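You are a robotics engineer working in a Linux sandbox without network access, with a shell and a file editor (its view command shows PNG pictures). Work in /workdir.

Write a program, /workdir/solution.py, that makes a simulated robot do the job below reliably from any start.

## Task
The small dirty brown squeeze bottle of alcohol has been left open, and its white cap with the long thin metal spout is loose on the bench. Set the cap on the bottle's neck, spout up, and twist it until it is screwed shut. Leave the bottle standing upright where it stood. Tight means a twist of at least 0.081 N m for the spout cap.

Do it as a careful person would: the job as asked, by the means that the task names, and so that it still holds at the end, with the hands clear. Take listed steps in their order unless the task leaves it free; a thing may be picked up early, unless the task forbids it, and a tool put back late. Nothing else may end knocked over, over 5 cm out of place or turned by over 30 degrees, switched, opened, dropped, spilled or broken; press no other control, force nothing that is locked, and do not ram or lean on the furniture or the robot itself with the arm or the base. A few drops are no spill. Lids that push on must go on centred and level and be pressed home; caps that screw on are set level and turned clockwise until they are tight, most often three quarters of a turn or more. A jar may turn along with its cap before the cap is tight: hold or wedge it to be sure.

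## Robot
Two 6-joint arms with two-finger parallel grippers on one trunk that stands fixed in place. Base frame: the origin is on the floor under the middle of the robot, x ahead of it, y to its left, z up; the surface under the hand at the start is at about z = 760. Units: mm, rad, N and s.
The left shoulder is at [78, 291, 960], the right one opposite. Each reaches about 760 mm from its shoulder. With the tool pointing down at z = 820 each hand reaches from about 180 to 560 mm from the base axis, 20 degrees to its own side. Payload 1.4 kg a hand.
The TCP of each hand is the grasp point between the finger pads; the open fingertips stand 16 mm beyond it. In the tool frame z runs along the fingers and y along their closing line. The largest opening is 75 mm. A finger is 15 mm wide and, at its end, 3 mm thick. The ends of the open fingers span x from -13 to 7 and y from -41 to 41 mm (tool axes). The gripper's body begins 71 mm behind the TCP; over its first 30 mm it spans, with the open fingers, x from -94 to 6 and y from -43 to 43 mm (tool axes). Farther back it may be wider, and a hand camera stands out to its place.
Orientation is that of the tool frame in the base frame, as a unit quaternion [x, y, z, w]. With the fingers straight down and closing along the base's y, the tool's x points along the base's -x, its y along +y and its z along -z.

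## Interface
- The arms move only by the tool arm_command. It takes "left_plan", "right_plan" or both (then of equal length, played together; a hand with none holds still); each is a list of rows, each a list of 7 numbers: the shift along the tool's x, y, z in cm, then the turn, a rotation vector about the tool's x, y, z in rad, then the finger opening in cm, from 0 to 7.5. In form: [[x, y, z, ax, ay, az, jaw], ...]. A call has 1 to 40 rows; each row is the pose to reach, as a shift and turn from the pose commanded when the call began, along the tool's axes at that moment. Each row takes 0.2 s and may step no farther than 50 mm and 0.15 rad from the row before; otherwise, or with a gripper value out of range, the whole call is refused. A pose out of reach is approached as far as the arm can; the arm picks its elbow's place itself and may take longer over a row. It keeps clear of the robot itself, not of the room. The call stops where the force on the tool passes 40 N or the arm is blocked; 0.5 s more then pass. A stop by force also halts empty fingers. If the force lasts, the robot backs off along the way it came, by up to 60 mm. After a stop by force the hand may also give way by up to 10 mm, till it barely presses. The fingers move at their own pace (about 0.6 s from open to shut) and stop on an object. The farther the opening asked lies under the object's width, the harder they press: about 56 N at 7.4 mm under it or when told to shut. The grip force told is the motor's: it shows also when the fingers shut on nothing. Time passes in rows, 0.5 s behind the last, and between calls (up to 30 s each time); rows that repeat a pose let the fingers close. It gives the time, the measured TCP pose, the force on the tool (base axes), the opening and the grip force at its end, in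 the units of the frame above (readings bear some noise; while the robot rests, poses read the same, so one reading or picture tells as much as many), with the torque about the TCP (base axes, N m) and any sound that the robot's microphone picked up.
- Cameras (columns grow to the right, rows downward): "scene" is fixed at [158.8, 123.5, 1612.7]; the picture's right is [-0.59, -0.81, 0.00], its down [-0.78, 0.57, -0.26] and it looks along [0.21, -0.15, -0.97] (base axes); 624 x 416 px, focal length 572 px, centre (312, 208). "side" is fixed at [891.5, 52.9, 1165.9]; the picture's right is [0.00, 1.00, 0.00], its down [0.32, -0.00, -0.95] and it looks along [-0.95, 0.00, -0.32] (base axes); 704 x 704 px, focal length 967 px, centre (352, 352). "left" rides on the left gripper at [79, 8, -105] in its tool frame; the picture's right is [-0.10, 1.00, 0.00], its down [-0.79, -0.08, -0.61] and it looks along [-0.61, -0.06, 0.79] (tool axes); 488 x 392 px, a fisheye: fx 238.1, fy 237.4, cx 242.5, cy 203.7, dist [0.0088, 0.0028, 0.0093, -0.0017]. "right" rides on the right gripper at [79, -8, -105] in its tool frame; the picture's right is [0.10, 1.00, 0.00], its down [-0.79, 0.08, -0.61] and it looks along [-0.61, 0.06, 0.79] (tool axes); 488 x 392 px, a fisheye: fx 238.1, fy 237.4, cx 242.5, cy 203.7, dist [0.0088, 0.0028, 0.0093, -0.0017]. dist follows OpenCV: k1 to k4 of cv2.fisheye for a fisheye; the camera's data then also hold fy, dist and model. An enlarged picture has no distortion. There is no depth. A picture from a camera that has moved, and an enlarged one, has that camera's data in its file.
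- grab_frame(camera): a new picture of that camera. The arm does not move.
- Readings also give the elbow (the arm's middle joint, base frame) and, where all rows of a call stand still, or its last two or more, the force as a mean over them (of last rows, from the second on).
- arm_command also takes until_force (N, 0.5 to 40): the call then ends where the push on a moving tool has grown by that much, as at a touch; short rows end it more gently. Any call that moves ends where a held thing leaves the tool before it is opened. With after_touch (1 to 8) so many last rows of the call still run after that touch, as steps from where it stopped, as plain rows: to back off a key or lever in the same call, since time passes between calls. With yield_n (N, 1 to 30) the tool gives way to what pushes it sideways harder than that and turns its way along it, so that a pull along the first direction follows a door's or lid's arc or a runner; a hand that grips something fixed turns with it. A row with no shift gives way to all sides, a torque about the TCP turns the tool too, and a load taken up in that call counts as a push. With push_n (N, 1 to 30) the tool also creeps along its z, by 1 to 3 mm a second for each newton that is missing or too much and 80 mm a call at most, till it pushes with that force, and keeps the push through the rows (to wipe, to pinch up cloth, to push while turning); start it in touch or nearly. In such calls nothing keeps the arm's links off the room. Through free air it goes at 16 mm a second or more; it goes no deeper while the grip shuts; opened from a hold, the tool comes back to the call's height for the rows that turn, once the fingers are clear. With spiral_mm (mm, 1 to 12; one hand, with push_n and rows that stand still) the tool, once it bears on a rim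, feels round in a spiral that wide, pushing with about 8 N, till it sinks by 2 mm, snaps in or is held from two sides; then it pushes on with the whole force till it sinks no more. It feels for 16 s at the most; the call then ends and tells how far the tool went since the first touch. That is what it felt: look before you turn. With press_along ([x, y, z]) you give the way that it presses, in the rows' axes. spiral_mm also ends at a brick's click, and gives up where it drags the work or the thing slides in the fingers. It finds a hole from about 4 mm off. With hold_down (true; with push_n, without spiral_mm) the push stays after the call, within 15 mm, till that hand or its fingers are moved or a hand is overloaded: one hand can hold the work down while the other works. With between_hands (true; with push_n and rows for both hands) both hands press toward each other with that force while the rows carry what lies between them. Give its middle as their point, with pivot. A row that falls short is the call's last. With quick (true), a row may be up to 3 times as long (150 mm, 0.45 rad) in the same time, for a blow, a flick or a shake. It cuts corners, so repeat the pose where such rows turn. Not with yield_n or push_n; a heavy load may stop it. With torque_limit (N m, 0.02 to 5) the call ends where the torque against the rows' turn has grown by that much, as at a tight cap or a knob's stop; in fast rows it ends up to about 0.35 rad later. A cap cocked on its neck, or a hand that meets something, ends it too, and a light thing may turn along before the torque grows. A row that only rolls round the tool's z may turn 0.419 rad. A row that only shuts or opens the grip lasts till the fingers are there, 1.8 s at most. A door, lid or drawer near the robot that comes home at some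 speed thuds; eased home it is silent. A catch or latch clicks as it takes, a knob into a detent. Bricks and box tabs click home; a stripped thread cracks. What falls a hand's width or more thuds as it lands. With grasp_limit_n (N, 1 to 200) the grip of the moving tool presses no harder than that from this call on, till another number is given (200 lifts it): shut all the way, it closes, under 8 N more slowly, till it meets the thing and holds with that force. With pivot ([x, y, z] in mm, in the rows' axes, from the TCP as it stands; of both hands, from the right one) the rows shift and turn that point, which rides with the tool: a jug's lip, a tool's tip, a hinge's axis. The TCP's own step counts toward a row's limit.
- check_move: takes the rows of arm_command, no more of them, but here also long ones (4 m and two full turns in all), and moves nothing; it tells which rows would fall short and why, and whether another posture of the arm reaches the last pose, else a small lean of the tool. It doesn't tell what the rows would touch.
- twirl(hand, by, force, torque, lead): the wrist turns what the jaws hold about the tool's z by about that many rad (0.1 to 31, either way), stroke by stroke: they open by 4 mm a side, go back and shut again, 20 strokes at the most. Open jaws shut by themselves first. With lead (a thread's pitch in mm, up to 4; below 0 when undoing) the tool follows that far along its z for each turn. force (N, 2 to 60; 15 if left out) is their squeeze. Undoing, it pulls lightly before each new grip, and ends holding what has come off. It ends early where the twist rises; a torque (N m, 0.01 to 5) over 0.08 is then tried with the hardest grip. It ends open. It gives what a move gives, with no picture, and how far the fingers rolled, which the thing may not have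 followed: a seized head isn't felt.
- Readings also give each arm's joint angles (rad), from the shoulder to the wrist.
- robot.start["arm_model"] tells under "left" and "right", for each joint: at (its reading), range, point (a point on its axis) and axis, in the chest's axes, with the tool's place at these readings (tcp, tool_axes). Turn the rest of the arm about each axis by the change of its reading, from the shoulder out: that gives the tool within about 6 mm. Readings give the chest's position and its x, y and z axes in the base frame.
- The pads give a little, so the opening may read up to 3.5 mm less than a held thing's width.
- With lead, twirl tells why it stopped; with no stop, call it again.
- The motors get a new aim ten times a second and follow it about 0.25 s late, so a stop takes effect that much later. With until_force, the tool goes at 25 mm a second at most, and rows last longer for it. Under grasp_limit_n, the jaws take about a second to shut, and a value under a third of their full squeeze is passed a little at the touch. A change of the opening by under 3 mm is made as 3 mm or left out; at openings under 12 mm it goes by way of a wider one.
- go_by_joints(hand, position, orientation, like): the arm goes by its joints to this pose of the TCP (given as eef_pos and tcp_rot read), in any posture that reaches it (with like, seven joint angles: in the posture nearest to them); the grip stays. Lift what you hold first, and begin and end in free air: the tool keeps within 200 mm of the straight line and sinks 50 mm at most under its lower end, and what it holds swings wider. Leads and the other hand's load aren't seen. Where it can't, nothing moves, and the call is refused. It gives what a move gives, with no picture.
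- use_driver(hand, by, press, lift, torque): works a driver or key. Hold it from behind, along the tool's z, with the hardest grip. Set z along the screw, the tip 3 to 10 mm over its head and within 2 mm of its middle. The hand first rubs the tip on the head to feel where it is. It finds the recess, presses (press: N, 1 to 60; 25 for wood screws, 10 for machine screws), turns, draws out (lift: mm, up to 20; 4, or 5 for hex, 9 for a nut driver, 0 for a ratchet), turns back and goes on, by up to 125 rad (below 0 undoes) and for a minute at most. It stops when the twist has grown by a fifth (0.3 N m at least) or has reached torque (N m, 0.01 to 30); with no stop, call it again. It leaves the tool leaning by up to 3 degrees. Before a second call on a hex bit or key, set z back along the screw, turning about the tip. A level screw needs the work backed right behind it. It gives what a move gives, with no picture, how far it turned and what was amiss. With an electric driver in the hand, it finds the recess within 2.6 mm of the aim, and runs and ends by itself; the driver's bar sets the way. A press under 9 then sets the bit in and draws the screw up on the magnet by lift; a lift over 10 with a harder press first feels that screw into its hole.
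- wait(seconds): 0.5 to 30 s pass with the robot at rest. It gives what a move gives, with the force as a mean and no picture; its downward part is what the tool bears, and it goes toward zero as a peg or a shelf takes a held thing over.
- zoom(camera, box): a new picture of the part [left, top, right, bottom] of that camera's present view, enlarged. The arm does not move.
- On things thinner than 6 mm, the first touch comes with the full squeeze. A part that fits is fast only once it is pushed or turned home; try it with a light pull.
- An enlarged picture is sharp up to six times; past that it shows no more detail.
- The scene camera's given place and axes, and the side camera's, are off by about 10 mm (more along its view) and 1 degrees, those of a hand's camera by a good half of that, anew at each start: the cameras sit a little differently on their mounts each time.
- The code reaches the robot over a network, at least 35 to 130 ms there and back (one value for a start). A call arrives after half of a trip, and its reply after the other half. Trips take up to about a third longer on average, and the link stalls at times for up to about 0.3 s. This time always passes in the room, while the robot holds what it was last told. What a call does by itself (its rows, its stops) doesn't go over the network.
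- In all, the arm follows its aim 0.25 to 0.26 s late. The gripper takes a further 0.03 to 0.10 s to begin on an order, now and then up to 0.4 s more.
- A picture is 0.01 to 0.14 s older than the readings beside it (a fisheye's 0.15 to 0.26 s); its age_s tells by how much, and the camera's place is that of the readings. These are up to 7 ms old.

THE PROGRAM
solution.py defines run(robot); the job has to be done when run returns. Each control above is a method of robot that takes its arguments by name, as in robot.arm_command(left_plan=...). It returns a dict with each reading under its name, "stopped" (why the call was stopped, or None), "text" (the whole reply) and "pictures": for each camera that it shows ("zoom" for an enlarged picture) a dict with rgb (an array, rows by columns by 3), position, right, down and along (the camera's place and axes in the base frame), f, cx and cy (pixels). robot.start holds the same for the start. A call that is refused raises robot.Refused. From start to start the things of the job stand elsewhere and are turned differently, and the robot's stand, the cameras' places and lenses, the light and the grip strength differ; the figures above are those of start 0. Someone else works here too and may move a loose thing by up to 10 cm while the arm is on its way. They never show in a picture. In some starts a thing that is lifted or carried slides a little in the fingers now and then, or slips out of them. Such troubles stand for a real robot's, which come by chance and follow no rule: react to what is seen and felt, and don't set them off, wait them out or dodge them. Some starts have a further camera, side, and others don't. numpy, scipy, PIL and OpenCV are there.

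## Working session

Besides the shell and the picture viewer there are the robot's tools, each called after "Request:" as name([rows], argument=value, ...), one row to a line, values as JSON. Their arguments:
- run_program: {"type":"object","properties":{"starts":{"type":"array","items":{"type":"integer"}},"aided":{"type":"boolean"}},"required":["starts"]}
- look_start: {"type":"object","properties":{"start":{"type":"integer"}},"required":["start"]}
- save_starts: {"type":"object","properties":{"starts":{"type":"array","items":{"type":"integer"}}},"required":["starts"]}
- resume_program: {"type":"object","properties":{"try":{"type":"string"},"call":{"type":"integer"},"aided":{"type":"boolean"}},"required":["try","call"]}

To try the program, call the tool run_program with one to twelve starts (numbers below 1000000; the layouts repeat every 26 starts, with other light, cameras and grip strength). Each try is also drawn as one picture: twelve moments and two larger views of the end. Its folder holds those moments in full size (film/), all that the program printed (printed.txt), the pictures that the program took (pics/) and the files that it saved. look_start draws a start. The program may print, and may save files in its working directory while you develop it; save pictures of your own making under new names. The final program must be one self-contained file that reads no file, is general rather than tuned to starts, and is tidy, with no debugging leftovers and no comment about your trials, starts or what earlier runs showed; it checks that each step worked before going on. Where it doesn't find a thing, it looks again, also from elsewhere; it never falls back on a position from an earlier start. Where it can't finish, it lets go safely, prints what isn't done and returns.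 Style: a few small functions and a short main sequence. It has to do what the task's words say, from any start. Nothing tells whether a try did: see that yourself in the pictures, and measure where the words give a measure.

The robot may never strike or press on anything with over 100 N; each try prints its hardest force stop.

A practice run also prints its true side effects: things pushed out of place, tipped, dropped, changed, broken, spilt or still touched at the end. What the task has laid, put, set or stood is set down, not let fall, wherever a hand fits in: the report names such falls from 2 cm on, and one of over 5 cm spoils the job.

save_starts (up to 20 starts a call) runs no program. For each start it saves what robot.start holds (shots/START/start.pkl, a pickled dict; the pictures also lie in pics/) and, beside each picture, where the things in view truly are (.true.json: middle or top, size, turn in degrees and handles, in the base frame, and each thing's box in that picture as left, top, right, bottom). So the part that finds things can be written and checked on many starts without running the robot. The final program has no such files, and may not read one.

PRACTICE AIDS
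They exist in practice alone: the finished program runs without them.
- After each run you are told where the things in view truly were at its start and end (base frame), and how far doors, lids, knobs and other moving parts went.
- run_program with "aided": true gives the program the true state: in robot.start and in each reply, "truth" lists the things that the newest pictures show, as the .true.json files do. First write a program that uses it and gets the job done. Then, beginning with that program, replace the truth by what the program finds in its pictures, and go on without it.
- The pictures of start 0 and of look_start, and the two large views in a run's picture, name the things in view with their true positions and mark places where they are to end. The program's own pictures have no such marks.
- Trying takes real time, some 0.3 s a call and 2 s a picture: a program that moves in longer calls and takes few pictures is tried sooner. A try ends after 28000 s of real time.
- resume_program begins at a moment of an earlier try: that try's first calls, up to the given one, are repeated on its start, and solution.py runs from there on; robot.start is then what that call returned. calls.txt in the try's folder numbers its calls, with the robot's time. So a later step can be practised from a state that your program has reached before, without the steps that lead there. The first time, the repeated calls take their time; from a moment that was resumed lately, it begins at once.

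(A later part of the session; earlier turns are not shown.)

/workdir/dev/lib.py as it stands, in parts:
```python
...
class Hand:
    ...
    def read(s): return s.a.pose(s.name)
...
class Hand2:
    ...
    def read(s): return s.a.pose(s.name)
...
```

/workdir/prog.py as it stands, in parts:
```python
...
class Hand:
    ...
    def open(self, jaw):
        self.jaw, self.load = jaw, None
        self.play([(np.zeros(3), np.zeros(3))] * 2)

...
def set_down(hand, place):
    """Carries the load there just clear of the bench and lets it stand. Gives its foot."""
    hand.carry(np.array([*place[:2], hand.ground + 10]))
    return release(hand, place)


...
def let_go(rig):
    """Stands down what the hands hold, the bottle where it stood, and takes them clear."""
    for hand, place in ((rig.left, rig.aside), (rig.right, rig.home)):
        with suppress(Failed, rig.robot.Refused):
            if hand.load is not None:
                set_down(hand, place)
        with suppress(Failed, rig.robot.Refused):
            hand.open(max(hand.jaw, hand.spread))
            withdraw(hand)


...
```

```bash
cd /workdir && python - <<'E'
s=open('prog.py').read()
def rep(a,b):
    global s
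    assert s.count(a)==1,(a,s.count(a))
    s=s.replace(a,b)
rep("""            if hand.load is not None:
                set_down(hand, place)""","""            if hand.load is not None and place is not None:
                set_down(hand, place)""")
open('prog.py','w').write(s)
E
sed -n '490,735p' prog.py
```

```text
# ---------------------------------------------------------------- the steps

def sight(hand, shape):
    """Where a thing stands, as the scene camera shows it or else the hand's own from a few places."""
    for lookout in (None, *LOOKOUTS):
        if lookout is None:
            view = View(hand.rig.grab("scene"))
        else:
            hand.go_to_lookout(lookout)
            view = hand.look()
        foot = None if view is None else find(view, shape, hand.shoulder)
        if foot is not None:
            return foot
    raise Failed(f"the {shape.name} is nowhere to be seen")


def close_in(hand, shape, foot):
    """Measures a thing that stands between the open fingers, centres them and takes it."""
    hand.look()
    foot = hand.measure(shape, foot, reach=10)
    hand.settle(*hand.pose_over(foot, hand.heights[-1]))
    hand.take(foot)
    return foot


def pick_up(hand, shape, foot):
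    """Comes down on a standing thing, measuring it anew on the way, and takes it. Gives its foot."""
    for height in hand.heights[:-1]:
        hand.go(*hand.pose_over(foot, height))
        if hand.look() is None:
            raise Failed(f"the {hand.name} camera does not know the bench")
        foot = hand.measure(shape, foot, reach=12)
        hand.jaw = hand.spread
    hand.settle(*hand.pose_over(foot, hand.heights[-1]))
    return close_in(hand, shape, foot)


def release(hand, place):
    """Stands the load down on a place below it, eases off and opens the fingers. Gives its foot."""
    foot = np.array([*place[:2], hand.ground])
    hand.look()
    strain = hand.lower(foot, press=6)
    hand.move(-0.7 * strain, step=4)
    hand.open(hand.spread)
    return foot


def set_down(hand, place):
    """Carries the load there just clear of the bench and lets it stand. Gives its foot."""
    hand.carry(np.array([*place[:2], hand.ground + 10]))
    return release(hand, place)


def take_anew(hand, shape):
    """Lets the load right itself on the bench and takes it again."""
    close_in(hand, shape, release(hand, hand.place_of(hand.load)))


def withdraw(hand):
    hand.rise(150)
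    hand.jaw = OPEN
    hand.park()


def survey(rig):
    """Maps the bench with the hands out of the way, and lets each hand find its true pose."""
    withdraw(rig.left)
    withdraw(rig.right)
    rig.map = BenchMap(View(rig.grab("scene")))
    for hand in (rig.left, rig.right):
        hand.calibrate()
        hand.park()


def take_cap(rig):
    """Takes the cap and holds it beside the spot for the work, which is near where it stood."""
    cap = pick_up(rig.left, CAP, sight(rig.left, CAP))
    if rig.spot is None:
        x, y, _ = rig.right.offset
        rig.spot = np.array([np.clip(cap[0] + 25, x + 385, x + 415), y + 60, cap[2]])
        rig.aside = rig.spot + [-10, 100, 0]
    rig.left.carry(rig.aside + 12 * UP)


def take_bottle(rig):
    foot = pick_up(rig.right, rig.bottle(), sight(rig.right, rig.bottle()))
    if rig.home is None:
        rig.home = foot


def bring_bottle(rig):
    """Stands the bottle on the spot for the work and takes it anew there."""
    close_in(rig.right, rig.bottle(), set_down(rig.right, rig.spot))


def steady_bottle(rig):
    """Holds the bottle down on the bench and measures the cap's seat on its neck."""
    right = rig.right
    right.move(-8 * UP, step=2)
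    right.look()
    rig.seat = right.measure(rig.bottle(), right.place_of(right.load)) + SEAT


def start_thread(left, right, neck):
    """Lowers the cap on the neck, steered by the holding hand's camera, and twists it a little.

    Tells whether it then holds against a light pull."""
    for height in (18, 8):
        left.lower(right.place_of(neck) + height * UP, press=0)
        left.load = left.in_tool(right.measure(RAISED_CAP, left.place_of(left.load)))
    left.lower(right.place_of(neck), press=10)
    left.twist_about(left.place_of(left.load), -30, 6, sink=4)
    apart = left.pose()[0] - right.pose()[0]
    left.move(32 * UP, step=4)
    return (left.pose()[0] - right.pose()[0] - apart)[2] < 6


def seat_cap(rig):
    """Brings the cap over the neck and sets it on till it catches on the thread."""
    left, right = rig.left, rig.right
    neck = right.in_tool(rig.seat)
    for _ in range(4):
        left.carry(right.place_of(neck) + 30 * UP)
        left.go(*left.pose_with_load(right.place_of(neck) + 30 * UP))
        left.look()
        left.load = left.in_tool(left.measure(RAISED_CAP, left.place_of(left.load), depth=20))
        if start_thread(left, right, neck):
            rig.capped, left.load = True, None
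            left.move(-22 * UP, step=4)
            return
        left.twist_about(left.place_of(left.load), 30, 6, sink=0)
    raise Failed("the cap did not catch on the thread")


def return_to_cap(hand, seat):
    """Brings the empty fingers down round the spout of a cap that is on already."""
    hand.go(*hand.pose_over(seat, 63))
    hand.look()
    hand.settle(*hand.pose_over(seat, 14))


def grip_rim(hand, foot):
    """Takes the cap by its rim; gives its foot."""
    foot, height = hand.measure(RAISED_CAP, foot), -4
    for _ in range(3):
        hand.settle(*hand.pose_over(foot, height), near=1.5, level=1.5)
        gap = hand.grip(42)
        if 16 < gap < 21.5:
            return foot
        height += -2 if gap < 12 else 2
        hand.open(PAST_RIM)
    raise Failed("the fingers do not get the cap's rim")


def tighten(rig, strokes, angle, torque):
    """Twists the cap clockwise, stroke by stroke. Tells whether two strokes in a row met that torque."""
    hand, stops = rig.left, 0
    hand.open(PAST_RIM)
    for _ in range(strokes):
        rig.seat = grip_rim(hand, rig.seat)
        stopped = hand.twist_about(rig.seat, -angle, 14, sink=3, torque_limit=torque)
        hand.open(PAST_RIM)
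        hand.go(*hand.pose_over(rig.seat, -4))
        if stopped:
            rig.right.move(-5 * UP, step=2)
        stops = stops + ("torque" in stopped) if stopped else 0
        if stops == 2:
            return True
    return False


def snug_cap(rig):
    """Gives the cap a few harder strokes and tells whether they met their torque.

    The bottle creeps in the fingers where it turns along, so it is taken anew afterwards."""
    snug = tighten(rig, strokes=3, angle=18, torque=0.2)
    rig.left.open(40)
    withdraw(rig.left)
    take_anew(rig.right, CAPPED_BOTTLE)
    return snug


def screw_cap(rig):
    """Twists the cap till it meets more than the twist asked for, then snugs it home."""
    if not tighten(rig, strokes=25, angle=30, torque=0.1):
        raise Failed("the cap did not come tight")
    if not snug_cap(rig):
        steady_bottle(rig)
        return_to_cap(rig.left, rig.seat)
        snug_cap(rig)
    rig.tight = True


def put_back(rig):
    """Stands the bottle where it stood."""
    set_down(rig.right, rig.home)
    withdraw(rig.right)
    if sideways(sight(rig.right, CAPPED_BOTTLE) - rig.home) > 20:
        raise Failed("the bottle is not where it stood")


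def let_go(rig):
    """Stands down what the hands hold, the bottle where it stood, and takes them clear."""
    for hand, place in ((rig.left, rig.aside), (rig.right, rig.home)):
        with suppress(Failed, rig.robot.Refused):
            if hand.load is not None and place is not None:
                set_down(hand, place)
        with suppress(Failed, rig.robot.Refused):
            hand.open(max(hand.jaw, hand.spread))
            withdraw(hand)


def work(rig):
    """Does what is left of the job."""
    survey(rig)
    if not rig.capped:
        take_cap(rig)
    take_bottle(rig)
    if not rig.tight:
        bring_bottle(rig)
        steady_bottle(rig)
        if rig.capped:
            return_to_cap(rig.left, rig.seat)
        else:
            seat_cap(rig)
        screw_cap(rig)
    put_back(rig)


def run(robot):
    rig = Rig(robot)
    for _ in range(ATTEMPTS):
        try:
            work(rig)
            print("Done: the cap is screwed tight and the bottle stands where it stood.")
            return
        except (Failed, robot.Refused) as trouble:
            print(f"Trouble: {trouble}.")
            let_go(rig)
    if rig.tight:
        print("Not done: the cap is tight, but the bottle is not seen standing where it stood.")
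    else:
        print("Not done: the cap is", "on but not tight." if rig.capped else "not on the bottle.")
```

```bash
cd /workdir && cp prog.py solution.py && cp prog.py dev/prog_v8.py && python -c "import solution" && md5sum solution.py
```

```text
718da6ea9cdd920c7d48fa3fa3a8041d  solution.py
```

Request:
run_program(starts=[1040,1041,1042,1043,1044,1045,1046,1047,1048,1049,1050,1051])

```text
start 1040: the program ran to its end; ended at 302 s after 223 calls; force stops 0; side effects: none; picture: runs/035_start1040/film.png
truly, at the start (base frame, mm): alcohol squeeze bottle middle [403.0, 17.0, 802.0], turned 84.0 degrees; three-wing screwdriver middle [547.0, 172.0, 822.0], turned 90.0 degrees; bottle side middle [405.0, 31.0, 797.0], slid to -0.0 (shut 0.0, open 5.0); flat screwdriver middle [547.0, 148.0, 822.0], turned 90.0 degrees; spout cap middle [360.0, 60.0, 782.0], turned 90.0 degrees; star screwdriver middle [547.0, 124.0, 822.0], turned 90.0 degrees; bottle cap middle [610.0, 265.0, 872.0], turned 30.0 degrees; screwdriver rack middle [545.0, 135.0, 794.0], turned 90.0 degrees; alcohol refill bottle middle [610.0, 265.0, 817.0], turned 30.0 degrees; bottle cap middle [640.0, 345.0, 892.0], turned 30.0 degrees; customer phone middle [585.0, -145.0, 764.0], turned 92.0 degrees; customer phone middle [582.0, -58.0, 764.0], turned 88.0 degrees; distilled water bottle middle [640.0, 345.0, 827.0], turned 30.0 degrees; soldering iron middle [555.0, 433.0, 798.0], turned 90.0 degrees; bit case lid middle [582.0, -265.0, 780.0], turned to -0.0 degrees (shut 0.0, open 110.0); bit case middle [580.0, -265.0, 769.0], turned 90.0 degrees
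truly, at the end (base frame, mm): alcohol squeeze bottle middle [401.0, 17.0, 802.0], turned 77.0 degrees; solder reel middle [560.0, -370.0, 774.0], turned 110.0 degrees; three-wing screwdriver middle [547.0, 172.0, 822.0], turned 90.0 degrees; spout cap middle [401.0, 17.0, 867.0], turned 172.0 degrees; soldering iron middle [555.0, 433.0, 798.0], turned 90.0 degrees; flat screwdriver middle [547.0, 148.0, 822.0], turned 90.0 degrees; bottle cap middle [610.0, 265.0, 872.0], turned 30.0 degrees; bit case lid middle [582.0, -265.0, 780.0], turned to -0.0 degrees (shut 0.0, open 110.0); bottle side middle [405.0, 31.0, 797.0], slid to -0.0 (shut 0.0, open 5.0); star screwdriver middle [547.0, 124.0, 822.0], turned 90.0 degrees; iron rest middle [555.0, 460.0, 781.0], turned 90.0 degrees; bit case middle [580.0, -265.0, 769.0], turned 90.0 degrees; bottle cap middle [640.0, 345.0, 892.0], turned 30.0 degrees; screwdriver rack middle [545.0, 135.0, 794.0], turned 90.0 degrees; alcohol refill bottle middle [610.0, 265.0, 817.0], turned 30.0 degrees; distilled water bottle middle [640.0, 345.0, 827.0], turned 30.0 degrees
truly, parts that move: bottle side slides from 0 (shut) to 5 (open) mm: -0 at the start, -0 to -0 on the way, -0 at the end; bit case lid turns from 0 (shut) to 110 (open) degrees: -0 at the start, -0 to -0 on the way, -0 at the end
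Done: the cap is screwed tight and the bottle stands where it stood.

start 1041: the program ran to its end; ended at 340 s after 246 calls; force stops 0; side effects: none; picture: runs/035_start1041/film.png
truly, at the start (base frame, mm): alcohol squeeze bottle middle [415.0, -72.0, 802.0], turned 49.0 degrees; spout cap middle [360.0, -40.0, 782.0], turned 90.0 degrees; bottle side middle [424.0, -61.0, 797.0], slid to -0.0 (shut 0.0, open 5.0); three-wing screwdriver middle [547.0, 72.0, 822.0], turned 90.0 degrees; flat screwdriver middle [547.0, 48.0, 822.0], turned 90.0 degrees; star screwdriver middle [547.0, 24.0, 822.0], turned 90.0 degrees; screwdriver rack middle [545.0, 35.0, 794.0], turned 90.0 degrees; bottle cap middle [610.0, 165.0, 872.0], turned 30.0 degrees; customer phone middle [582.0, -158.0, 764.0], turned 88.0 degrees; customer phone middle [585.0, -245.0, 764.0], turned 92.0 degrees; replacement battery middle [585.0, -70.0, 762.0], turned 93.0 degrees; alcohol refill bottle middle [610.0, 165.0, 817.0], turned 30.0 degrees; bottle cap middle [640.0, 245.0, 892.0], turned 30.0 degrees; bit case lid middle [581.0, -365.0, 780.0], turned to -0.0 degrees (shut 0.0, open 110.0); bit case middle [580.0, -365.0, 769.0], turned 90.0 degrees; parts tray middle [640.0, 55.0, 767.0], turned 90.0 degrees
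truly, at the end (base frame, mm): alcohol squeeze bottle middle [410.0, -73.0, 802.0], turned 36.0 degrees; soldering iron middle [555.0, 333.0, 798.0], turned 90.0 degrees; iron rest middle [555.0, 360.0, 781.0], turned 90.0 degrees; spout cap middle [410.0, -73.0, 867.0], turned 166.0 degrees; bottle side middle [422.0, -64.0, 797.0], slid to -0.0 (shut 0.0, open 5.0); bottle cap middle [640.0, 245.0, 892.0], turned 30.0 degrees; bottle cap middle [610.0, 165.0, 872.0], turned 30.0 degrees; bit case lid middle [581.0, -365.0, 780.0], turned to -0.0 degrees (shut 0.0, open 110.0); bit case middle [580.0, -365.0, 769.0], turned 90.0 degrees; solder reel middle [560.0, -470.0, 774.0], turned 110.0 degrees; soldering dial middle [647.0, 451.0, 844.0], turned to 0.0 degrees (shut 0.0, open 180.0); distilled water bottle middle [640.0, 245.0, 827.0], turned 30.0 degrees; three-wing screwdriver middle [547.0, 72.0, 822.0], turned 90.0 degrees; alcohol refill bottle middle [610.0, 165.0, 817.0], turned 30.0 degrees; customer phone middle [585.0, -245.0, 764.0], turned 92.0 degrees; flat screwdriver middle [547.0, 48.0, 822.0], turned 90.0 degrees
truly, parts that move: bottle side slides from 0 (shut) to 5 (open) mm: -0 at the start, -0 to 1.6 on the way, -0 at the end; bit case lid turns from 0 (shut) to 110 (open) degrees: -0 at the start, -0 to -0 on the way, -0 at the end; soldering dial turns from 0 (shut) to 180 (open) degrees: 0 at the start, 0 to 0 on the way, 0 at the end
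Done: the cap is screwed tight and the bottle stands where it stood.

start 1042: the program ran to its end; ended at 319 s after 233 calls; force stops 0; side effects: none; picture: runs/035_start1042/film.png
truly, at the start (base frame, mm): alcohol squeeze bottle middle [451.0, -61.0, 802.0], turned 147.0 degrees; spout cap middle [360.0, -40.0, 782.0], turned 90.0 degrees; bottle side middle [439.0, -53.0, 797.0], slid to -0.0 (shut 0.0, open 5.0); three-wing screwdriver middle [547.0, 72.0, 822.0], turned 90.0 degrees; flat screwdriver middle [547.0, 48.0, 822.0], turned 90.0 degrees; star screwdriver middle [547.0, 24.0, 822.0], turned 90.0 degrees; screwdriver rack middle [545.0, 35.0, 794.0], turned 90.0 degrees; customer phone middle [585.0, -245.0, 764.0], turned 92.0 degrees; customer phone middle [582.0, -158.0, 764.0], turned 88.0 degrees; bit case lid middle [581.0, -365.0, 780.0], turned to -0.0 degrees (shut 0.0, open 110.0); bit case middle [580.0, -365.0, 769.0], turned 90.0 degrees; bottle cap middle [610.0, 165.0, 872.0], turned 30.0 degrees; replacement battery middle [585.0, -70.0, 762.0], turned 93.0 degrees; alcohol refill bottle middle [610.0, 165.0, 817.0], turned 30.0 degrees; jar lid middle [675.0, -340.0, 832.0], turned 100.0 degrees; solder reel middle [560.0, -470.0, 774.0], turned 110.0 degrees
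truly, at the end (base frame, mm): alcohol squeeze bottle middle [455.0, -64.0, 802.0], turned 165.0 degrees; spout cap middle [455.0, -64.0, 867.0], turned -173.0 degrees; soldering iron middle [555.0, 333.0, 798.0], turned 90.0 degrees; bottle side middle [441.0, -60.0, 797.0], slid to -0.0 (shut 0.0, open 5.0); iron rest middle [555.0, 360.0, 781.0], turned 90.0 degrees; bit case lid middle [581.0, -365.0, 780.0], turned to -0.0 degrees (shut 0.0, open 110.0); bit case middle [580.0, -365.0, 769.0], turned 90.0 degrees; solder reel middle [560.0, -470.0, 774.0], turned 110.0 degrees; customer phone middle [585.0, -245.0, 764.0], turned 92.0 degrees; three-wing screwdriver middle [547.0, 72.0, 822.0], turned 90.0 degrees; bottle cap middle [610.0, 165.0, 872.0], turned 30.0 degrees; bottle cap middle [640.0, 245.0, 892.0], turned 30.0 degrees
truly, parts that move: bottle side slides from 0 (shut) to 5 (open) mm: -0 at the start, -0 to 1.5 on the way, -0 at the end; bit case lid turns from 0 (shut) to 110 (open) degrees: -0 at the start, -0 to -0 on the way, -0 at the end
Done: the cap is screwed tight and the bottle stands where it stood.

start 1043: the program ran to its end; ended at 384 s after 277 calls; force stops 0; side effects: none; picture: runs/035_start1043/film.png
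truly, at the start (base frame, mm): alcohol squeeze bottle middle [464.0, -64.0, 802.0], turned -161.0 degrees; spout cap middle [410.0, -40.0, 782.0], turned 90.0 degrees; bottle side middle [450.0, -69.0, 797.0], slid to -0.0 (shut 0.0, open 5.0); three-wing screwdriver middle [597.0, 72.0, 822.0], turned 90.0 degrees; flat screwdriver middle [597.0, 48.0, 822.0], turned 90.0 degrees; star screwdriver middle [597.0, 24.0, 822.0], turned 90.0 degrees; screwdriver rack middle [595.0, 35.0, 794.0], turned 90.0 degrees; customer phone middle [632.0, -158.0, 764.0], turned 88.0 degrees; alcohol refill bottle middle [660.0, 165.0, 817.0], turned 30.0 degrees; customer phone middle [635.0, -245.0, 764.0], turned 92.0 degrees
truly, at the end (base frame, mm): alcohol squeeze bottle middle [467.0, -64.0, 802.0], turned 162.0 degrees; spout cap middle [467.0, -64.0, 867.0], turned 139.0 degrees; soldering iron middle [605.0, 333.0, 798.0], turned 90.0 degrees; bottle side middle [453.0, -60.0, 797.0], slid to -0.0 (shut 0.0, open 5.0); iron rest middle [605.0, 360.0, 781.0], turned 90.0 degrees; bit case lid middle [631.0, -365.0, 780.0], turned to -0.0 degrees (shut 0.0, open 110.0); solder reel middle [610.0, -470.0, 774.0], turned 110.0 degrees; bit case middle [630.0, -365.0, 769.0], turned 90.0 degrees; bottle cap middle [690.0, 245.0, 892.0], turned 30.0 degrees; bottle cap middle [660.0, 165.0, 872.0], turned 30.0 degrees; three-wing screwdriver middle [597.0, 72.0, 822.0], turned 90.0 degrees; customer phone middle [635.0, -245.0, 764.0], turned 92.0 degrees
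truly, parts that move: bottle side slides from 0 (shut) to 5 (open) mm: -0 at the start, -0 to 2.1 on the way, -0 at the end; bit case lid turns from 0 (shut) to 110 (open) degrees: -0 at the start, -0 to -0 on the way, -0 at the end
Done: the cap is screwed tight and the bottle stands where it stood.

start 1044: the program ran to its end; ended at 423 s after 294 calls; force stops 0; side effects: none; picture: runs/035_start1044/film.png
truly, at the start (base frame, mm): alcohol squeeze bottle middle [519.0, -34.0, 802.0], turned 1.0 degrees; spout cap middle [410.0, 10.0, 782.0], turned 90.0 degrees; three-wing screwdriver middle [597.0, 122.0, 822.0], turned 90.0 degrees; flat screwdriver middle [597.0, 98.0, 822.0], turned 90.0 degrees; star screwdriver middle [597.0, 74.0, 822.0], turned 90.0 degrees; bottle side middle [533.0, -33.0, 797.0], slid to -0.0 (shut 0.0, open 5.0); screwdriver rack middle [595.0, 85.0, 794.0], turned 90.0 degrees; bottle cap middle [660.0, 215.0, 872.0], turned 30.0 degrees; alcohol refill bottle middle [660.0, 215.0, 817.0], turned 30.0 degrees; customer phone middle [632.0, -108.0, 764.0], turned 88.0 degrees; customer phone middle [635.0, -195.0, 764.0], turned 92.0 degrees; replacement battery middle [635.0, -20.0, 762.0], turned 93.0 degrees; bit case lid middle [632.0, -315.0, 780.0], turned to -0.0 degrees (shut 0.0, open 110.0); bit case middle [630.0, -315.0, 769.0], turned 90.0 degrees; parts tray middle [690.0, 105.0, 767.0], turned 90.0 degrees
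truly, at the end (base frame, mm): alcohol squeeze bottle middle [517.0, -32.0, 802.0], turned -12.0 degrees; soldering iron middle [605.0, 383.0, 798.0], turned 90.0 degrees; solder reel middle [610.0, -420.0, 774.0], turned 110.0 degrees; iron rest middle [605.0, 410.0, 781.0], turned 90.0 degrees; bit case lid middle [632.0, -315.0, 780.0], turned to -0.0 degrees (shut 0.0, open 110.0); spout cap middle [517.0, -32.0, 867.0], turned 160.0 degrees; three-wing screwdriver middle [597.0, 122.0, 822.0], turned 90.0 degrees; bit case middle [630.0, -315.0, 769.0], turned 90.0 degrees; bottle cap middle [660.0, 215.0, 872.0], turned 30.0 degrees; flat screwdriver middle [597.0, 98.0, 822.0], turned 90.0 degrees; bottle cap middle [690.0, 295.0, 892.0], turned 30.0 degrees; bottle side middle [531.0, -35.0, 797.0], slid to -0.0 (shut 0.0, open 5.0); star screwdriver middle [597.0, 74.0, 822.0], turned 90.0 degrees; alcohol refill bottle middle [660.0, 215.0, 817.0], turned 30.0 degrees; customer phone middle [635.0, -195.0, 764.0], turned 92.0 degrees
truly, parts that move: bottle side slides from 0 (shut) to 5 (open) mm: -0 at the start, -0 to 2.6 on the way, -0 at the end; bit case lid turns from 0 (shut) to 110 (open) degrees: -0 at the start, -0 to -0 on the way, -0 at the end
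Done: the cap is screwed tight and the bottle stands where it stood.

start 1045: the program ran to its end; ended at 310 s after 237 calls; force stops 0; side effects: none; picture: runs/035_start1045/film.png
truly, at the start (base frame, mm): alcohol squeeze bottle middle [399.0, -44.0, 802.0], turned -83.0 degrees; spout cap middle [360.0, 60.0, 782.0], turned 90.0 degrees; bottle side middle [401.0, -58.0, 797.0], slid to -0.0 (shut 0.0, open 5.0); star screwdriver middle [547.0, 124.0, 822.0], turned 90.0 degrees; flat screwdriver middle [547.0, 148.0, 822.0], turned 90.0 degrees; three-wing screwdriver middle [547.0, 172.0, 822.0], turned 90.0 degrees; screwdriver rack middle [545.0, 135.0, 794.0], turned 90.0 degrees; solder reel middle [560.0, -370.0, 774.0], turned 110.0 degrees; replacement battery middle [585.0, 30.0, 762.0], turned 93.0 degrees; bottle cap middle [610.0, 265.0, 872.0], turned 30.0 degrees; customer phone middle [582.0, -58.0, 764.0], turned 88.0 degrees; bit case lid middle [582.0, -265.0, 780.0], turned to -0.0 degrees (shut 0.0, open 110.0); alcohol refill bottle middle [610.0, 265.0, 817.0], turned 30.0 degrees; bit case middle [580.0, -265.0, 769.0], turned 90.0 degrees
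truly, at the end (base frame, mm): alcohol squeeze bottle middle [394.0, -43.0, 802.0], turned -86.0 degrees; spout cap middle [394.0, -43.0, 867.0], turned 169.0 degrees; three-wing screwdriver middle [547.0, 172.0, 822.0], turned 90.0 degrees; solder reel middle [560.0, -370.0, 774.0], turned 110.0 degrees; bottle side middle [395.0, -58.0, 797.0], slid to -0.0 (shut 0.0, open 5.0); flat screwdriver middle [547.0, 148.0, 822.0], turned 90.0 degrees; bottle cap middle [610.0, 265.0, 872.0], turned 30.0 degrees; star screwdriver middle [547.0, 124.0, 822.0], turned 90.0 degrees; bit case lid middle [582.0, -265.0, 780.0], turned to -0.0 degrees (shut 0.0, open 110.0); bottle cap middle [640.0, 345.0, 892.0], turned 30.0 degrees; bit case middle [580.0, -265.0, 769.0], turned 90.0 degrees; screwdriver rack middle [545.0, 135.0, 794.0], turned 90.0 degrees; alcohol refill bottle middle [610.0, 265.0, 817.0], turned 30.0 degrees; distilled water bottle middle [640.0, 345.0, 827.0], turned 30.0 degrees; customer phone middle [585.0, -145.0, 764.0], turned 92.0 degrees
truly, parts that move: bottle side slides from 0 (shut) to 5 (open) mm: -0 at the start, -0 to -0 on the way, -0 at the end; bit case lid turns from 0 (shut) to 110 (open) degrees: -0 at the start, -0 to -0 on the way, -0 at the end
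Done: the cap is screwed tight and the bottle stands where it stood.

start 1046: the program ran to its end; ended at 319 s after 240 calls; force stops 0; side effects: none; picture: runs/035_start1046/film.png
truly, at the start (base frame, mm): alcohol squeeze bottle middle [405.0, -62.0, 802.0], turned 151.0 degrees; spout cap middle [360.0, 60.0, 782.0], turned 90.0 degrees; flat screwdriver middle [547.0, 148.0, 822.0], turned 90.0 degrees; star screwdriver middle [547.0, 124.0, 822.0], turned 90.0 degrees; three-wing screwdriver middle [547.0, 172.0, 822.0], turned 90.0 degrees; bottle side middle [393.0, -55.0, 797.0], slid to -0.0 (shut 0.0, open 5.0); screwdriver rack middle [545.0, 135.0, 794.0], turned 90.0 degrees; bottle cap middle [610.0, 265.0, 872.0], turned 30.0 degrees; alcohol refill bottle middle [610.0, 265.0, 817.0], turned 30.0 degrees; replacement battery middle [585.0, 30.0, 762.0], turned 93.0 degrees; bottle cap middle [640.0, 345.0, 892.0], turned 30.0 degrees; parts tray middle [640.0, 155.0, 767.0], turned 90.0 degrees; customer phone middle [582.0, -58.0, 764.0], turned 88.0 degrees; distilled water bottle middle [640.0, 345.0, 827.0], turned 30.0 degrees; opening pick middle [666.0, 63.0, 761.0], turned -160.0 degrees; customer phone middle [585.0, -145.0, 764.0], turned 92.0 degrees
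truly, at the end (base frame, mm): alcohol squeeze bottle middle [404.0, -63.0, 802.0], turned 166.0 degrees; spout cap middle [404.0, -63.0, 867.0], turned 177.0 degrees; bottle side middle [390.0, -60.0, 797.0], slid to -0.0 (shut 0.0, open 5.0); three-wing screwdriver middle [547.0, 172.0, 822.0], turned 90.0 degrees; soldering iron middle [555.0, 433.0, 798.0], turned 90.0 degrees; flat screwdriver middle [547.0, 148.0, 822.0], turned 90.0 degrees; solder reel middle [560.0, -370.0, 774.0], turned 110.0 degrees; bottle cap middle [610.0, 265.0, 872.0], turned 30.0 degrees; iron rest middle [555.0, 460.0, 781.0], turned 90.0 degrees; star screwdriver middle [547.0, 124.0, 822.0], turned 90.0 degrees; bottle cap middle [640.0, 345.0, 892.0], turned 30.0 degrees; bit case lid middle [582.0, -265.0, 780.0], turned to -0.0 degrees (shut 0.0, open 110.0); screwdriver rack middle [545.0, 135.0, 794.0], turned 90.0 degrees; alcohol refill bottle middle [610.0, 265.0, 817.0], turned 30.0 degrees; bit case middle [580.0, -265.0, 769.0], turned 90.0 degrees; distilled water bottle middle [640.0, 345.0, 827.0], turned 30.0 degrees
truly, parts that move: bottle side slides from 0 (shut) to 5 (open) mm: -0 at the start, -0 to 1.5 on the way, -0 at the end; bit case lid turns from 0 (shut) to 110 (open) degrees: -0 at the start, -0 to -0 on the way, -0 at the end
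Done: the cap is screwed tight and the bottle stands where it stood.

start 1047: the program ran to its end; ended at 329 s after 252 calls; force stops 0; side effects: none; picture: runs/035_start1047/film.png
truly, at the start (base frame, mm): alcohol squeeze bottle middle [510.0, -193.0, 802.0], turned 71.0 degrees; spout cap middle [410.0, -40.0, 782.0], turned 90.0 degrees; bottle side middle [515.0, -179.0, 797.0], slid to -0.0 (shut 0.0, open 5.0); flat screwdriver middle [597.0, 48.0, 822.0], turned 90.0 degrees; star screwdriver middle [597.0, 24.0, 822.0], turned 90.0 degrees; three-wing screwdriver middle [597.0, 72.0, 822.0], turned 90.0 degrees; screwdriver rack middle [595.0, 35.0, 794.0], turned 90.0 degrees; bottle cap middle [660.0, 165.0, 872.0], turned 30.0 degrees; bit case lid middle [631.0, -365.0, 780.0], turned to -0.0 degrees (shut 0.0, open 110.0); customer phone middle [635.0, -245.0, 764.0], turned 92.0 degrees; bit case middle [630.0, -365.0, 769.0], turned 90.0 degrees; customer phone middle [632.0, -158.0, 764.0], turned 88.0 degrees; replacement battery middle [635.0, -70.0, 762.0], turned 93.0 degrees
truly, at the end (base frame, mm): alcohol squeeze bottle middle [514.0, -194.0, 802.0], turned 69.0 degrees; spout cap middle [514.0, -194.0, 867.0], turned 156.0 degrees; bottle side middle [519.0, -181.0, 797.0], slid to -0.0 (shut 0.0, open 5.0); soldering iron middle [605.0, 333.0, 798.0], turned 90.0 degrees; iron rest middle [605.0, 360.0, 781.0], turned 90.0 degrees; bit case lid middle [631.0, -365.0, 780.0], turned to -0.0 degrees (shut 0.0, open 110.0); bit case middle [630.0, -365.0, 769.0], turned 90.0 degrees; solder reel middle [610.0, -470.0, 774.0], turned 110.0 degrees; customer phone middle [635.0, -245.0, 764.0], turned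 92.0 degrees; customer phone middle [632.0, -158.0, 764.0], turned 88.0 degrees; bottle cap middle [690.0, 245.0, 892.0], turned 30.0 degrees; bottle cap middle [660.0, 165.0, 872.0], turned 30.0 degrees; three-wing screwdriver middle [597.0, 72.0, 822.0], turned 90.0 degrees
truly, parts that move: bottle side slides from 0 (shut) to 5 (open) mm: -0 at the start, -0 to -0 on the way, -0 at the end; bit case lid turns from 0 (shut) to 110 (open) degrees: -0 at the start, -0 to -0 on the way, -0 at the end
Done: the cap is screwed tight and the bottle stands where it stood.

start 1048: the program ran to its end; ended at 339 s after 271 calls; force stops 0; side effects: none; picture: runs/035_start1048/film.png
truly, at the start (base frame, mm): alcohol squeeze bottle middle [413.0, -67.0, 802.0], turned -50.0 degrees; spout cap middle [360.0, -40.0, 782.0], turned 90.0 degrees; bottle side middle [422.0, -78.0, 797.0], slid to -0.0 (shut 0.0, open 5.0); flat screwdriver middle [547.0, 48.0, 822.0], turned 90.0 degrees; star screwdriver middle [547.0, 24.0, 822.0], turned 90.0 degrees; three-wing screwdriver middle [547.0, 72.0, 822.0], turned 90.0 degrees; screwdriver rack middle [545.0, 35.0, 794.0], turned 90.0 degrees; customer phone middle [585.0, -245.0, 764.0], turned 92.0 degrees; customer phone middle [582.0, -158.0, 764.0], turned 88.0 degrees; bit case lid middle [581.0, -365.0, 780.0], turned to -0.0 degrees (shut 0.0, open 110.0); bit case middle [580.0, -365.0, 769.0], turned 90.0 degrees; bottle cap middle [610.0, 165.0, 872.0], turned 30.0 degrees; replacement battery middle [585.0, -70.0, 762.0], turned 93.0 degrees; jar lid middle [675.0, -340.0, 832.0], turned 100.0 degrees; alcohol refill bottle middle [610.0, 165.0, 817.0], turned 30.0 degrees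; solder reel middle [560.0, -470.0, 774.0], turned 110.0 degrees
truly, at the end (base frame, mm): alcohol squeeze bottle middle [411.0, -68.0, 802.0], turned -46.0 degrees; spout cap middle [411.0, -68.0, 867.0], turned 178.0 degrees; soldering iron middle [555.0, 333.0, 798.0], turned 90.0 degrees; bottle side middle [420.0, -78.0, 797.0], slid to -0.0 (shut 0.0, open 5.0); iron rest middle [555.0, 360.0, 781.0], turned 90.0 degrees; bit case lid middle [581.0, -365.0, 780.0], turned to -0.0 degrees (shut 0.0, open 110.0); bit case middle [580.0, -365.0, 769.0], turned 90.0 degrees; solder reel middle [560.0, -470.0, 774.0], turned 110.0 degrees; bottle cap middle [640.0, 245.0, 892.0], turned 30.0 degrees; customer phone middle [585.0, -245.0, 764.0], turned 92.0 degrees; bottle cap middle [610.0, 165.0, 872.0], turned 30.0 degrees; three-wing screwdriver middle [547.0, 72.0, 822.0], turned 90.0 degrees; distilled water bottle middle [640.0, 245.0, 827.0], turned 30.0 degrees; alcohol refill bottle middle [610.0, 165.0, 817.0], turned 30.0 degrees; flat screwdriver middle [547.0, 48.0, 822.0], turned 90.0 degrees; customer phone middle [582.0, -158.0, 764.0], turned 88.0 degrees
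truly, parts that move: bottle side slides from 0 (shut) to 5 (open) mm: -0 at the start, -0 to 0.1 on the way, -0 at the end; bit case lid turns from 0 (shut) to 110 (open) degrees: -0 at the start, -0 to -0 on the way, -0 at the end; soldering dial turns from 0 (shut) to 180 (open) degrees: 0 at the start, 0 to 0 on the way, 0 at the end
Done: the cap is screwed tight and the bottle stands where it stood.

start 1049: the program ran to its end; ended at 385 s after 270 calls; force stops 0; side effects: none; picture: runs/035_start1049/film.png
truly, at the start (base frame, mm): alcohol squeeze bottle middle [445.0, -101.0, 802.0], turned 179.0 degrees; spout cap middle [360.0, -40.0, 782.0], turned 90.0 degrees; bottle side middle [431.0, -101.0, 797.0], slid to -0.0 (shut 0.0, open 5.0); three-wing screwdriver middle [547.0, 72.0, 822.0], turned 90.0 degrees; flat screwdriver middle [547.0, 48.0, 822.0], turned 90.0 degrees; star screwdriver middle [547.0, 24.0, 822.0], turned 90.0 degrees; screwdriver rack middle [545.0, 35.0, 794.0], turned 90.0 degrees; bottle cap middle [610.0, 165.0, 872.0], turned 30.0 degrees; customer phone middle [585.0, -245.0, 764.0], turned 92.0 degrees; bit case lid middle [581.0, -365.0, 780.0], turned to -0.0 degrees (shut 0.0, open 110.0); customer phone middle [582.0, -158.0, 764.0], turned 88.0 degrees; bit case middle [580.0, -365.0, 769.0], turned 90.0 degrees; alcohol refill bottle middle [610.0, 165.0, 817.0], turned 30.0 degrees; bottle cap middle [640.0, 245.0, 892.0], turned 30.0 degrees; solder reel middle [560.0, -470.0, 774.0], turned 110.0 degrees; replacement battery middle [585.0, -70.0, 762.0], turned 93.0 degrees
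truly, at the end (base frame, mm): alcohol squeeze bottle middle [444.0, -99.0, 802.0], turned 121.0 degrees; spout cap middle [444.0, -99.0, 867.0], turned 110.0 degrees; bottle side middle [436.0, -87.0, 797.0], slid to -0.0 (shut 0.0, open 5.0); soldering iron middle [555.0, 333.0, 798.0], turned 90.0 degrees; iron rest middle [555.0, 360.0, 781.0], turned 90.0 degrees; bit case lid middle [581.0, -365.0, 780.0], turned to -0.0 degrees (shut 0.0, open 110.0); bit case middle [580.0, -365.0, 769.0], turned 90.0 degrees; customer phone middle [585.0, -245.0, 764.0], turned 92.0 degrees; solder reel middle [560.0, -470.0, 774.0], turned 110.0 degrees; bottle cap middle [640.0, 245.0, 892.0], turned 30.0 degrees; soldering iron cord middle [554.0, 542.0, 764.0]; bottle cap middle [610.0, 165.0, 872.0], turned 30.0 degrees; customer phone middle [582.0, -158.0, 764.0], turned 88.0 degrees; three-wing screwdriver middle [547.0, 72.0, 822.0], turned 90.0 degrees; distilled water bottle middle [640.0, 245.0, 827.0], turned 30.0 degrees; alcohol refill bottle middle [610.0, 165.0, 817.0], turned 30.0 degrees
truly, parts that move: bottle side slides from 0 (shut) to 5 (open) mm: -0 at the start, -0 to 2.5 on the way, -0 at the end; bit case lid turns from 0 (shut) to 110 (open) degrees: -0 at the start, -0 to -0 on the way, -0 at the end; soldering dial turns from 0 (shut) to 180 (open) degrees: 0 at the start, 0 to 0 on the way, 0 at the end
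Done: the cap is screwed tight and the bottle stands where it stood.

start 1050: the program ran to its end; ended at 318 s after 237 calls; force stops 0; side effects: none; picture: runs/035_start1050/film.png
truly, at the start (base frame, mm): alcohol squeeze bottle middle [459.0, -126.0, 802.0], turned -14.0 degrees; spout cap middle [360.0, 10.0, 782.0], turned 90.0 degrees; bottle side middle [473.0, -129.0, 797.0], slid to -0.0 (shut 0.0, open 5.0); star screwdriver middle [547.0, 74.0, 822.0], turned 90.0 degrees; flat screwdriver middle [547.0, 98.0, 822.0], turned 90.0 degrees; three-wing screwdriver middle [547.0, 122.0, 822.0], turned 90.0 degrees; screwdriver rack middle [545.0, 85.0, 794.0], turned 90.0 degrees; customer phone middle [585.0, -195.0, 764.0], turned 92.0 degrees; customer phone middle [582.0, -108.0, 764.0], turned 88.0 degrees; bit case lid middle [582.0, -315.0, 780.0], turned to -0.0 degrees (shut 0.0, open 110.0); bit case middle [580.0, -315.0, 769.0], turned 90.0 degrees; bottle cap middle [610.0, 215.0, 872.0], turned 30.0 degrees; replacement battery middle [585.0, -20.0, 762.0], turned 93.0 degrees; alcohol refill bottle middle [610.0, 215.0, 817.0], turned 30.0 degrees; solder reel middle [560.0, -420.0, 774.0], turned 110.0 degrees; jar lid middle [675.0, -290.0, 832.0], turned 100.0 degrees
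truly, at the end (base frame, mm): alcohol squeeze bottle middle [455.0, -123.0, 802.0], turned -13.0 degrees; spout cap middle [455.0, -123.0, 867.0], turned 164.0 degrees; bottle side middle [469.0, -126.0, 797.0], slid to -0.0 (shut 0.0, open 5.0); solder reel middle [560.0, -420.0, 774.0], turned 110.0 degrees; soldering iron middle [555.0, 383.0, 798.0], turned 90.0 degrees; bit case lid middle [582.0, -315.0, 780.0], turned to -0.0 degrees (shut 0.0, open 110.0); bit case middle [580.0, -315.0, 769.0], turned 90.0 degrees; iron rest middle [555.0, 410.0, 781.0], turned 90.0 degrees; three-wing screwdriver middle [547.0, 122.0, 822.0], turned 90.0 degrees; bottle cap middle [610.0, 215.0, 872.0], turned 30.0 degrees; flat screwdriver middle [547.0, 98.0, 822.0], turned 90.0 degrees; bottle cap middle [640.0, 295.0, 892.0], turned 30.0 degrees; customer phone middle [585.0, -195.0, 764.0], turned 92.0 degrees; star screwdriver middle [547.0, 74.0, 822.0], turned 90.0 degrees; alcohol refill bottle middle [610.0, 215.0, 817.0], turned 30.0 degrees; screwdriver rack middle [545.0, 85.0, 794.0], turned 90.0 degrees
truly, parts that move: bottle side slides from 0 (shut) to 5 (open) mm: -0 at the start, -0 to 2.9 on the way, -0 at the end; bit case lid turns from 0 (shut) to 110 (open) degrees: -0 at the start, -0 to -0 on the way, -0 at the end
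Done: the cap is screwed tight and the bottle stands where it stood.

start 1051: the program ran to its end; ended at 419 s after 301 calls; force stops 0; side effects: none; picture: runs/035_start1051/film.png
truly, at the start (base frame, mm): alcohol squeeze bottle middle [441.0, -57.0, 802.0], turned 178.0 degrees; bottle side middle [427.0, -56.0, 797.0], slid to -0.0 (shut 0.0, open 5.0); spout cap middle [410.0, 60.0, 782.0], turned 90.0 degrees; star screwdriver middle [597.0, 124.0, 822.0], turned 90.0 degrees; flat screwdriver middle [597.0, 148.0, 822.0], turned 90.0 degrees; three-wing screwdriver middle [597.0, 172.0, 822.0], turned 90.0 degrees; screwdriver rack middle [595.0, 135.0, 794.0], turned 90.0 degrees; customer phone middle [635.0, -145.0, 764.0], turned 92.0 degrees; bit case lid middle [632.0, -265.0, 780.0], turned to -0.0 degrees (shut 0.0, open 110.0); bit case middle [630.0, -265.0, 769.0], turned 90.0 degrees; customer phone middle [632.0, -58.0, 764.0], turned 88.0 degrees; solder reel middle [610.0, -370.0, 774.0], turned 110.0 degrees; replacement battery middle [635.0, 30.0, 762.0], turned 93.0 degrees
truly, at the end (base frame, mm): alcohol squeeze bottle middle [439.0, -55.0, 802.0], turned 133.0 degrees; spout cap middle [439.0, -55.0, 867.0], turned 127.0 degrees; bottle side middle [429.0, -44.0, 797.0], slid to -0.0 (shut 0.0, open 5.0); three-wing screwdriver middle [597.0, 172.0, 822.0], turned 90.0 degrees; solder reel middle [610.0, -370.0, 774.0], turned 110.0 degrees; soldering iron middle [605.0, 433.0, 798.0], turned 90.0 degrees; flat screwdriver middle [597.0, 148.0, 822.0], turned 90.0 degrees; bottle cap middle [660.0, 265.0, 872.0], turned 30.0 degrees; star screwdriver middle [597.0, 124.0, 822.0], turned 90.0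 degrees; bit case lid middle [632.0, -265.0, 780.0], turned to -0.0 degrees (shut 0.0, open 110.0); bit case middle [630.0, -265.0, 769.0], turned 90.0 degrees; screwdriver rack middle [595.0, 135.0, 794.0], turned 90.0 degrees; bottle cap middle [690.0, 345.0, 892.0], turned 30.0 degrees; alcohol refill bottle middle [660.0, 265.0, 817.0], turned 30.0 degrees
truly, parts that move: bottle side slides from 0 (shut) to 5 (open) mm: -0 at the start, -0 to 2 on the way, -0 at the end; bit case lid turns from 0 (shut) to 110 (open) degrees: -0 at the start, -0 to -0 on the way, -0 at the end
Done: the cap is screwed tight and the bottle stands where it stood.
```

```bash
cd /workdir && cat prog.py dev/wrap.py > solution.py
```

```text
(no output)
```

Request:
run_program(starts=[1050,1049,1044], aided=true)

```text
start 1050: the program ran to its end; ended at 391 s after 287 calls; force stops 0; side effects: none; picture: runs/036_start1050/film.png
truly, at the start (base frame, mm): alcohol squeeze bottle middle [459.0, -126.0, 802.0], turned -14.0 degrees; spout cap middle [360.0, 10.0, 782.0], turned 90.0 degrees; bottle side middle [473.0, -129.0, 797.0], slid to -0.0 (shut 0.0, open 5.0); star screwdriver middle [547.0, 74.0, 822.0], turned 90.0 degrees; flat screwdriver middle [547.0, 98.0, 822.0], turned 90.0 degrees; three-wing screwdriver middle [547.0, 122.0, 822.0], turned 90.0 degrees; screwdriver rack middle [545.0, 85.0, 794.0], turned 90.0 degrees; customer phone middle [585.0, -195.0, 764.0], turned 92.0 degrees; customer phone middle [582.0, -108.0, 764.0], turned 88.0 degrees; bit case lid middle [582.0, -315.0, 780.0], turned to -0.0 degrees (shut 0.0, open 110.0); bit case middle [580.0, -315.0, 769.0], turned 90.0 degrees; bottle cap middle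 [610.0, 215.0, 872.0], turned 30.0 degrees; replacement battery middle [585.0, -20.0, 762.0], turned 93.0 degrees; alcohol refill bottle middle [610.0, 215.0, 817.0], turned 30.0 degrees; solder reel middle [560.0, -420.0, 774.0], turned 110.0 degrees; jar lid middle [675.0, -290.0, 832.0], turned 100.0 degrees
truly, at the end (base frame, mm): alcohol squeeze bottle middle [453.0, -125.0, 802.0], turned -20.0 degrees; spout cap middle [453.0, -125.0, 867.0], turned 156.0 degrees; bottle side middle [467.0, -130.0, 797.0], slid to -0.0 (shut 0.0, open 5.0); soldering iron middle [555.0, 383.0, 798.0], turned 90.0 degrees; solder reel middle [560.0, -420.0, 774.0], turned 110.0 degrees; bit case lid middle [582.0, -315.0, 780.0], turned to -0.0 degrees (shut 0.0, open 110.0); bit case middle [580.0, -315.0, 769.0], turned 90.0 degrees; iron rest middle [555.0, 410.0, 781.0], turned 90.0 degrees; three-wing screwdriver middle [547.0, 122.0, 822.0], turned 90.0 degrees; bottle cap middle [610.0, 215.0, 872.0], turned 30.0 degrees; flat screwdriver middle [547.0, 98.0, 822.0], turned 90.0 degrees; bottle cap middle [640.0, 295.0, 892.0], turned 30.0 degrees; star screwdriver middle [547.0, 74.0, 822.0], turned 90.0 degrees; customer phone middle [585.0, -195.0, 764.0], turned 92.0 degrees; alcohol refill bottle middle [610.0, 215.0, 817.0], turned 30.0 degrees; screwdriver rack middle [545.0, 85.0, 794.0], turned 90.0 degrees
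truly, parts that move: bottle side slides from 0 (shut) to 5 (open) mm: -0 at the start, -0 to 2.5 on the way, -0 at the end; bit case lid turns from 0 (shut) to 110 (open) degrees: -0 at the start, -0 to -0 on the way, -0 at the end
Done: the cap is screwed tight and the bottle stands where it stood.

start 1049: the program ran to its end; ended at 428 s after 298 calls; force stops 0; side effects: none; picture: runs/036_start1049/film.png
truly, at the start (base frame, mm): alcohol squeeze bottle middle [445.0, -101.0, 802.0], turned 179.0 degrees; spout cap middle [360.0, -40.0, 782.0], turned 90.0 degrees; bottle side middle [431.0, -101.0, 797.0], slid to -0.0 (shut 0.0, open 5.0); three-wing screwdriver middle [547.0, 72.0, 822.0], turned 90.0 degrees; flat screwdriver middle [547.0, 48.0, 822.0], turned 90.0 degrees; star screwdriver middle [547.0, 24.0, 822.0], turned 90.0 degrees; screwdriver rack middle [545.0, 35.0, 794.0], turned 90.0 degrees; bottle cap middle [610.0, 165.0, 872.0], turned 30.0 degrees; customer phone middle [585.0, -245.0, 764.0], turned 92.0 degrees; bit case lid middle [581.0, -365.0, 780.0], turned to -0.0 degrees (shut 0.0, open 110.0); customer phone middle [582.0, -158.0, 764.0], turned 88.0 degrees; bit case middle [580.0, -365.0, 769.0], turned 90.0 degrees; alcohol refill bottle middle [610.0, 165.0, 817.0], turned 30.0 degrees; bottle cap middle [640.0, 245.0, 892.0], turned 30.0 degrees; solder reel middle [560.0, -470.0, 774.0], turned 110.0 degrees; replacement battery middle [585.0, -70.0, 762.0], turned 93.0 degrees
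truly, at the end (base frame, mm): alcohol squeeze bottle middle [446.0, -99.0, 802.0], turned 124.0 degrees; spout cap middle [446.0, -99.0, 867.0], turned 113.0 degrees; bottle side middle [438.0, -87.0, 797.0], slid to -0.0 (shut 0.0, open 5.0); soldering iron middle [555.0, 333.0, 798.0], turned 90.0 degrees; iron rest middle [555.0, 360.0, 781.0], turned 90.0 degrees; bit case lid middle [581.0, -365.0, 780.0], turned to -0.0 degrees (shut 0.0, open 110.0); bit case middle [580.0, -365.0, 769.0], turned 90.0 degrees; customer phone middle [585.0, -245.0, 764.0], turned 92.0 degrees; solder reel middle [560.0, -470.0, 774.0], turned 110.0 degrees; bottle cap middle [640.0, 245.0, 892.0], turned 30.0 degrees; soldering iron cord middle [554.0, 542.0, 764.0]; bottle cap middle [610.0, 165.0, 872.0], turned 30.0 degrees; customer phone middle [582.0, -158.0, 764.0], turned 88.0 degrees; three-wing screwdriver middle [547.0, 72.0, 822.0], turned 90.0 degrees; distilled water bottle middle [640.0, 245.0, 827.0], turned 30.0 degrees; alcohol refill bottle middle [610.0, 165.0, 817.0], turned 30.0 degrees
truly, parts that move: bottle side slides from 0 (shut) to 5 (open) mm: -0 at the start, -0 to 2.9 on the way, -0 at the end; bit case lid turns from 0 (shut) to 110 (open) degrees: -0 at the start, -0 to -0 on the way, -0 at the end; soldering dial turns from 0 (shut) to 180 (open) degrees: 0 at the start, 0 to 0 on the way, 0 at the end
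Done: the cap is screwed tight and the bottle stands where it stood.

start 1044: the program ran to its end; ended at 417 s after 302 calls; force stops 0; side effects: none; picture: runs/036_start1044/film.png
truly, at the start (base frame, mm): alcohol squeeze bottle middle [519.0, -34.0, 802.0], turned 1.0 degrees; spout cap middle [410.0, 10.0, 782.0], turned 90.0 degrees; three-wing screwdriver middle [597.0, 122.0, 822.0], turned 90.0 degrees; flat screwdriver middle [597.0, 98.0, 822.0], turned 90.0 degrees; star screwdriver middle [597.0, 74.0, 822.0], turned 90.0 degrees; bottle side middle [533.0, -33.0, 797.0], slid to -0.0 (shut 0.0, open 5.0); screwdriver rack middle [595.0, 85.0, 794.0], turned 90.0 degrees; bottle cap middle [660.0, 215.0, 872.0], turned 30.0 degrees; alcohol refill bottle middle [660.0, 215.0, 817.0], turned 30.0 degrees; customer phone middle [632.0, -108.0, 764.0], turned 88.0 degrees; customer phone middle [635.0, -195.0, 764.0], turned 92.0 degrees; replacement battery middle [635.0, -20.0, 762.0], turned 93.0 degrees; bit case lid middle [632.0, -315.0, 780.0], turned to -0.0 degrees (shut 0.0, open 110.0); bit case middle [630.0, -315.0, 769.0], turned 90.0 degrees; parts tray middle [690.0, 105.0, 767.0], turned 90.0 degrees
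truly, at the end (base frame, mm): alcohol squeeze bottle middle [518.0, -31.0, 802.0], turned -19.0 degrees; solder reel middle [610.0, -420.0, 774.0], turned 110.0 degrees; soldering iron middle [605.0, 383.0, 798.0], turned 90.0 degrees; bit case lid middle [632.0, -315.0, 780.0], turned to -0.0 degrees (shut 0.0, open 110.0); iron rest middle [605.0, 410.0, 781.0], turned 90.0 degrees; bit case middle [630.0, -315.0, 769.0], turned 90.0 degrees; three-wing screwdriver middle [597.0, 122.0, 822.0], turned 90.0 degrees; spout cap middle [518.0, -31.0, 867.0], turned 150.0 degrees; bottle cap middle [660.0, 215.0, 872.0], turned 30.0 degrees; flat screwdriver middle [597.0, 98.0, 822.0], turned 90.0 degrees; bottle cap middle [690.0, 295.0, 892.0], turned 30.0 degrees; customer phone middle [635.0, -195.0, 764.0], turned 92.0 degrees; star screwdriver middle [597.0, 74.0, 822.0], turned 90.0 degrees; bottle side middle [531.0, -36.0, 797.0], slid to -0.0 (shut 0.0, open 5.0); alcohol refill bottle middle [660.0, 215.0, 817.0], turned 30.0 degrees
truly, parts that move: bottle side slides from 0 (shut) to 5 (open) mm: -0 at the start, -0 to 2.3 on the way, -0 at the end; bit case lid turns from 0 (shut) to 110 (open) degrees: -0 at the start, -0 to -0 on the way, -0 at the end
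Done: the cap is screwed tight and the bottle stands where it stood.
```

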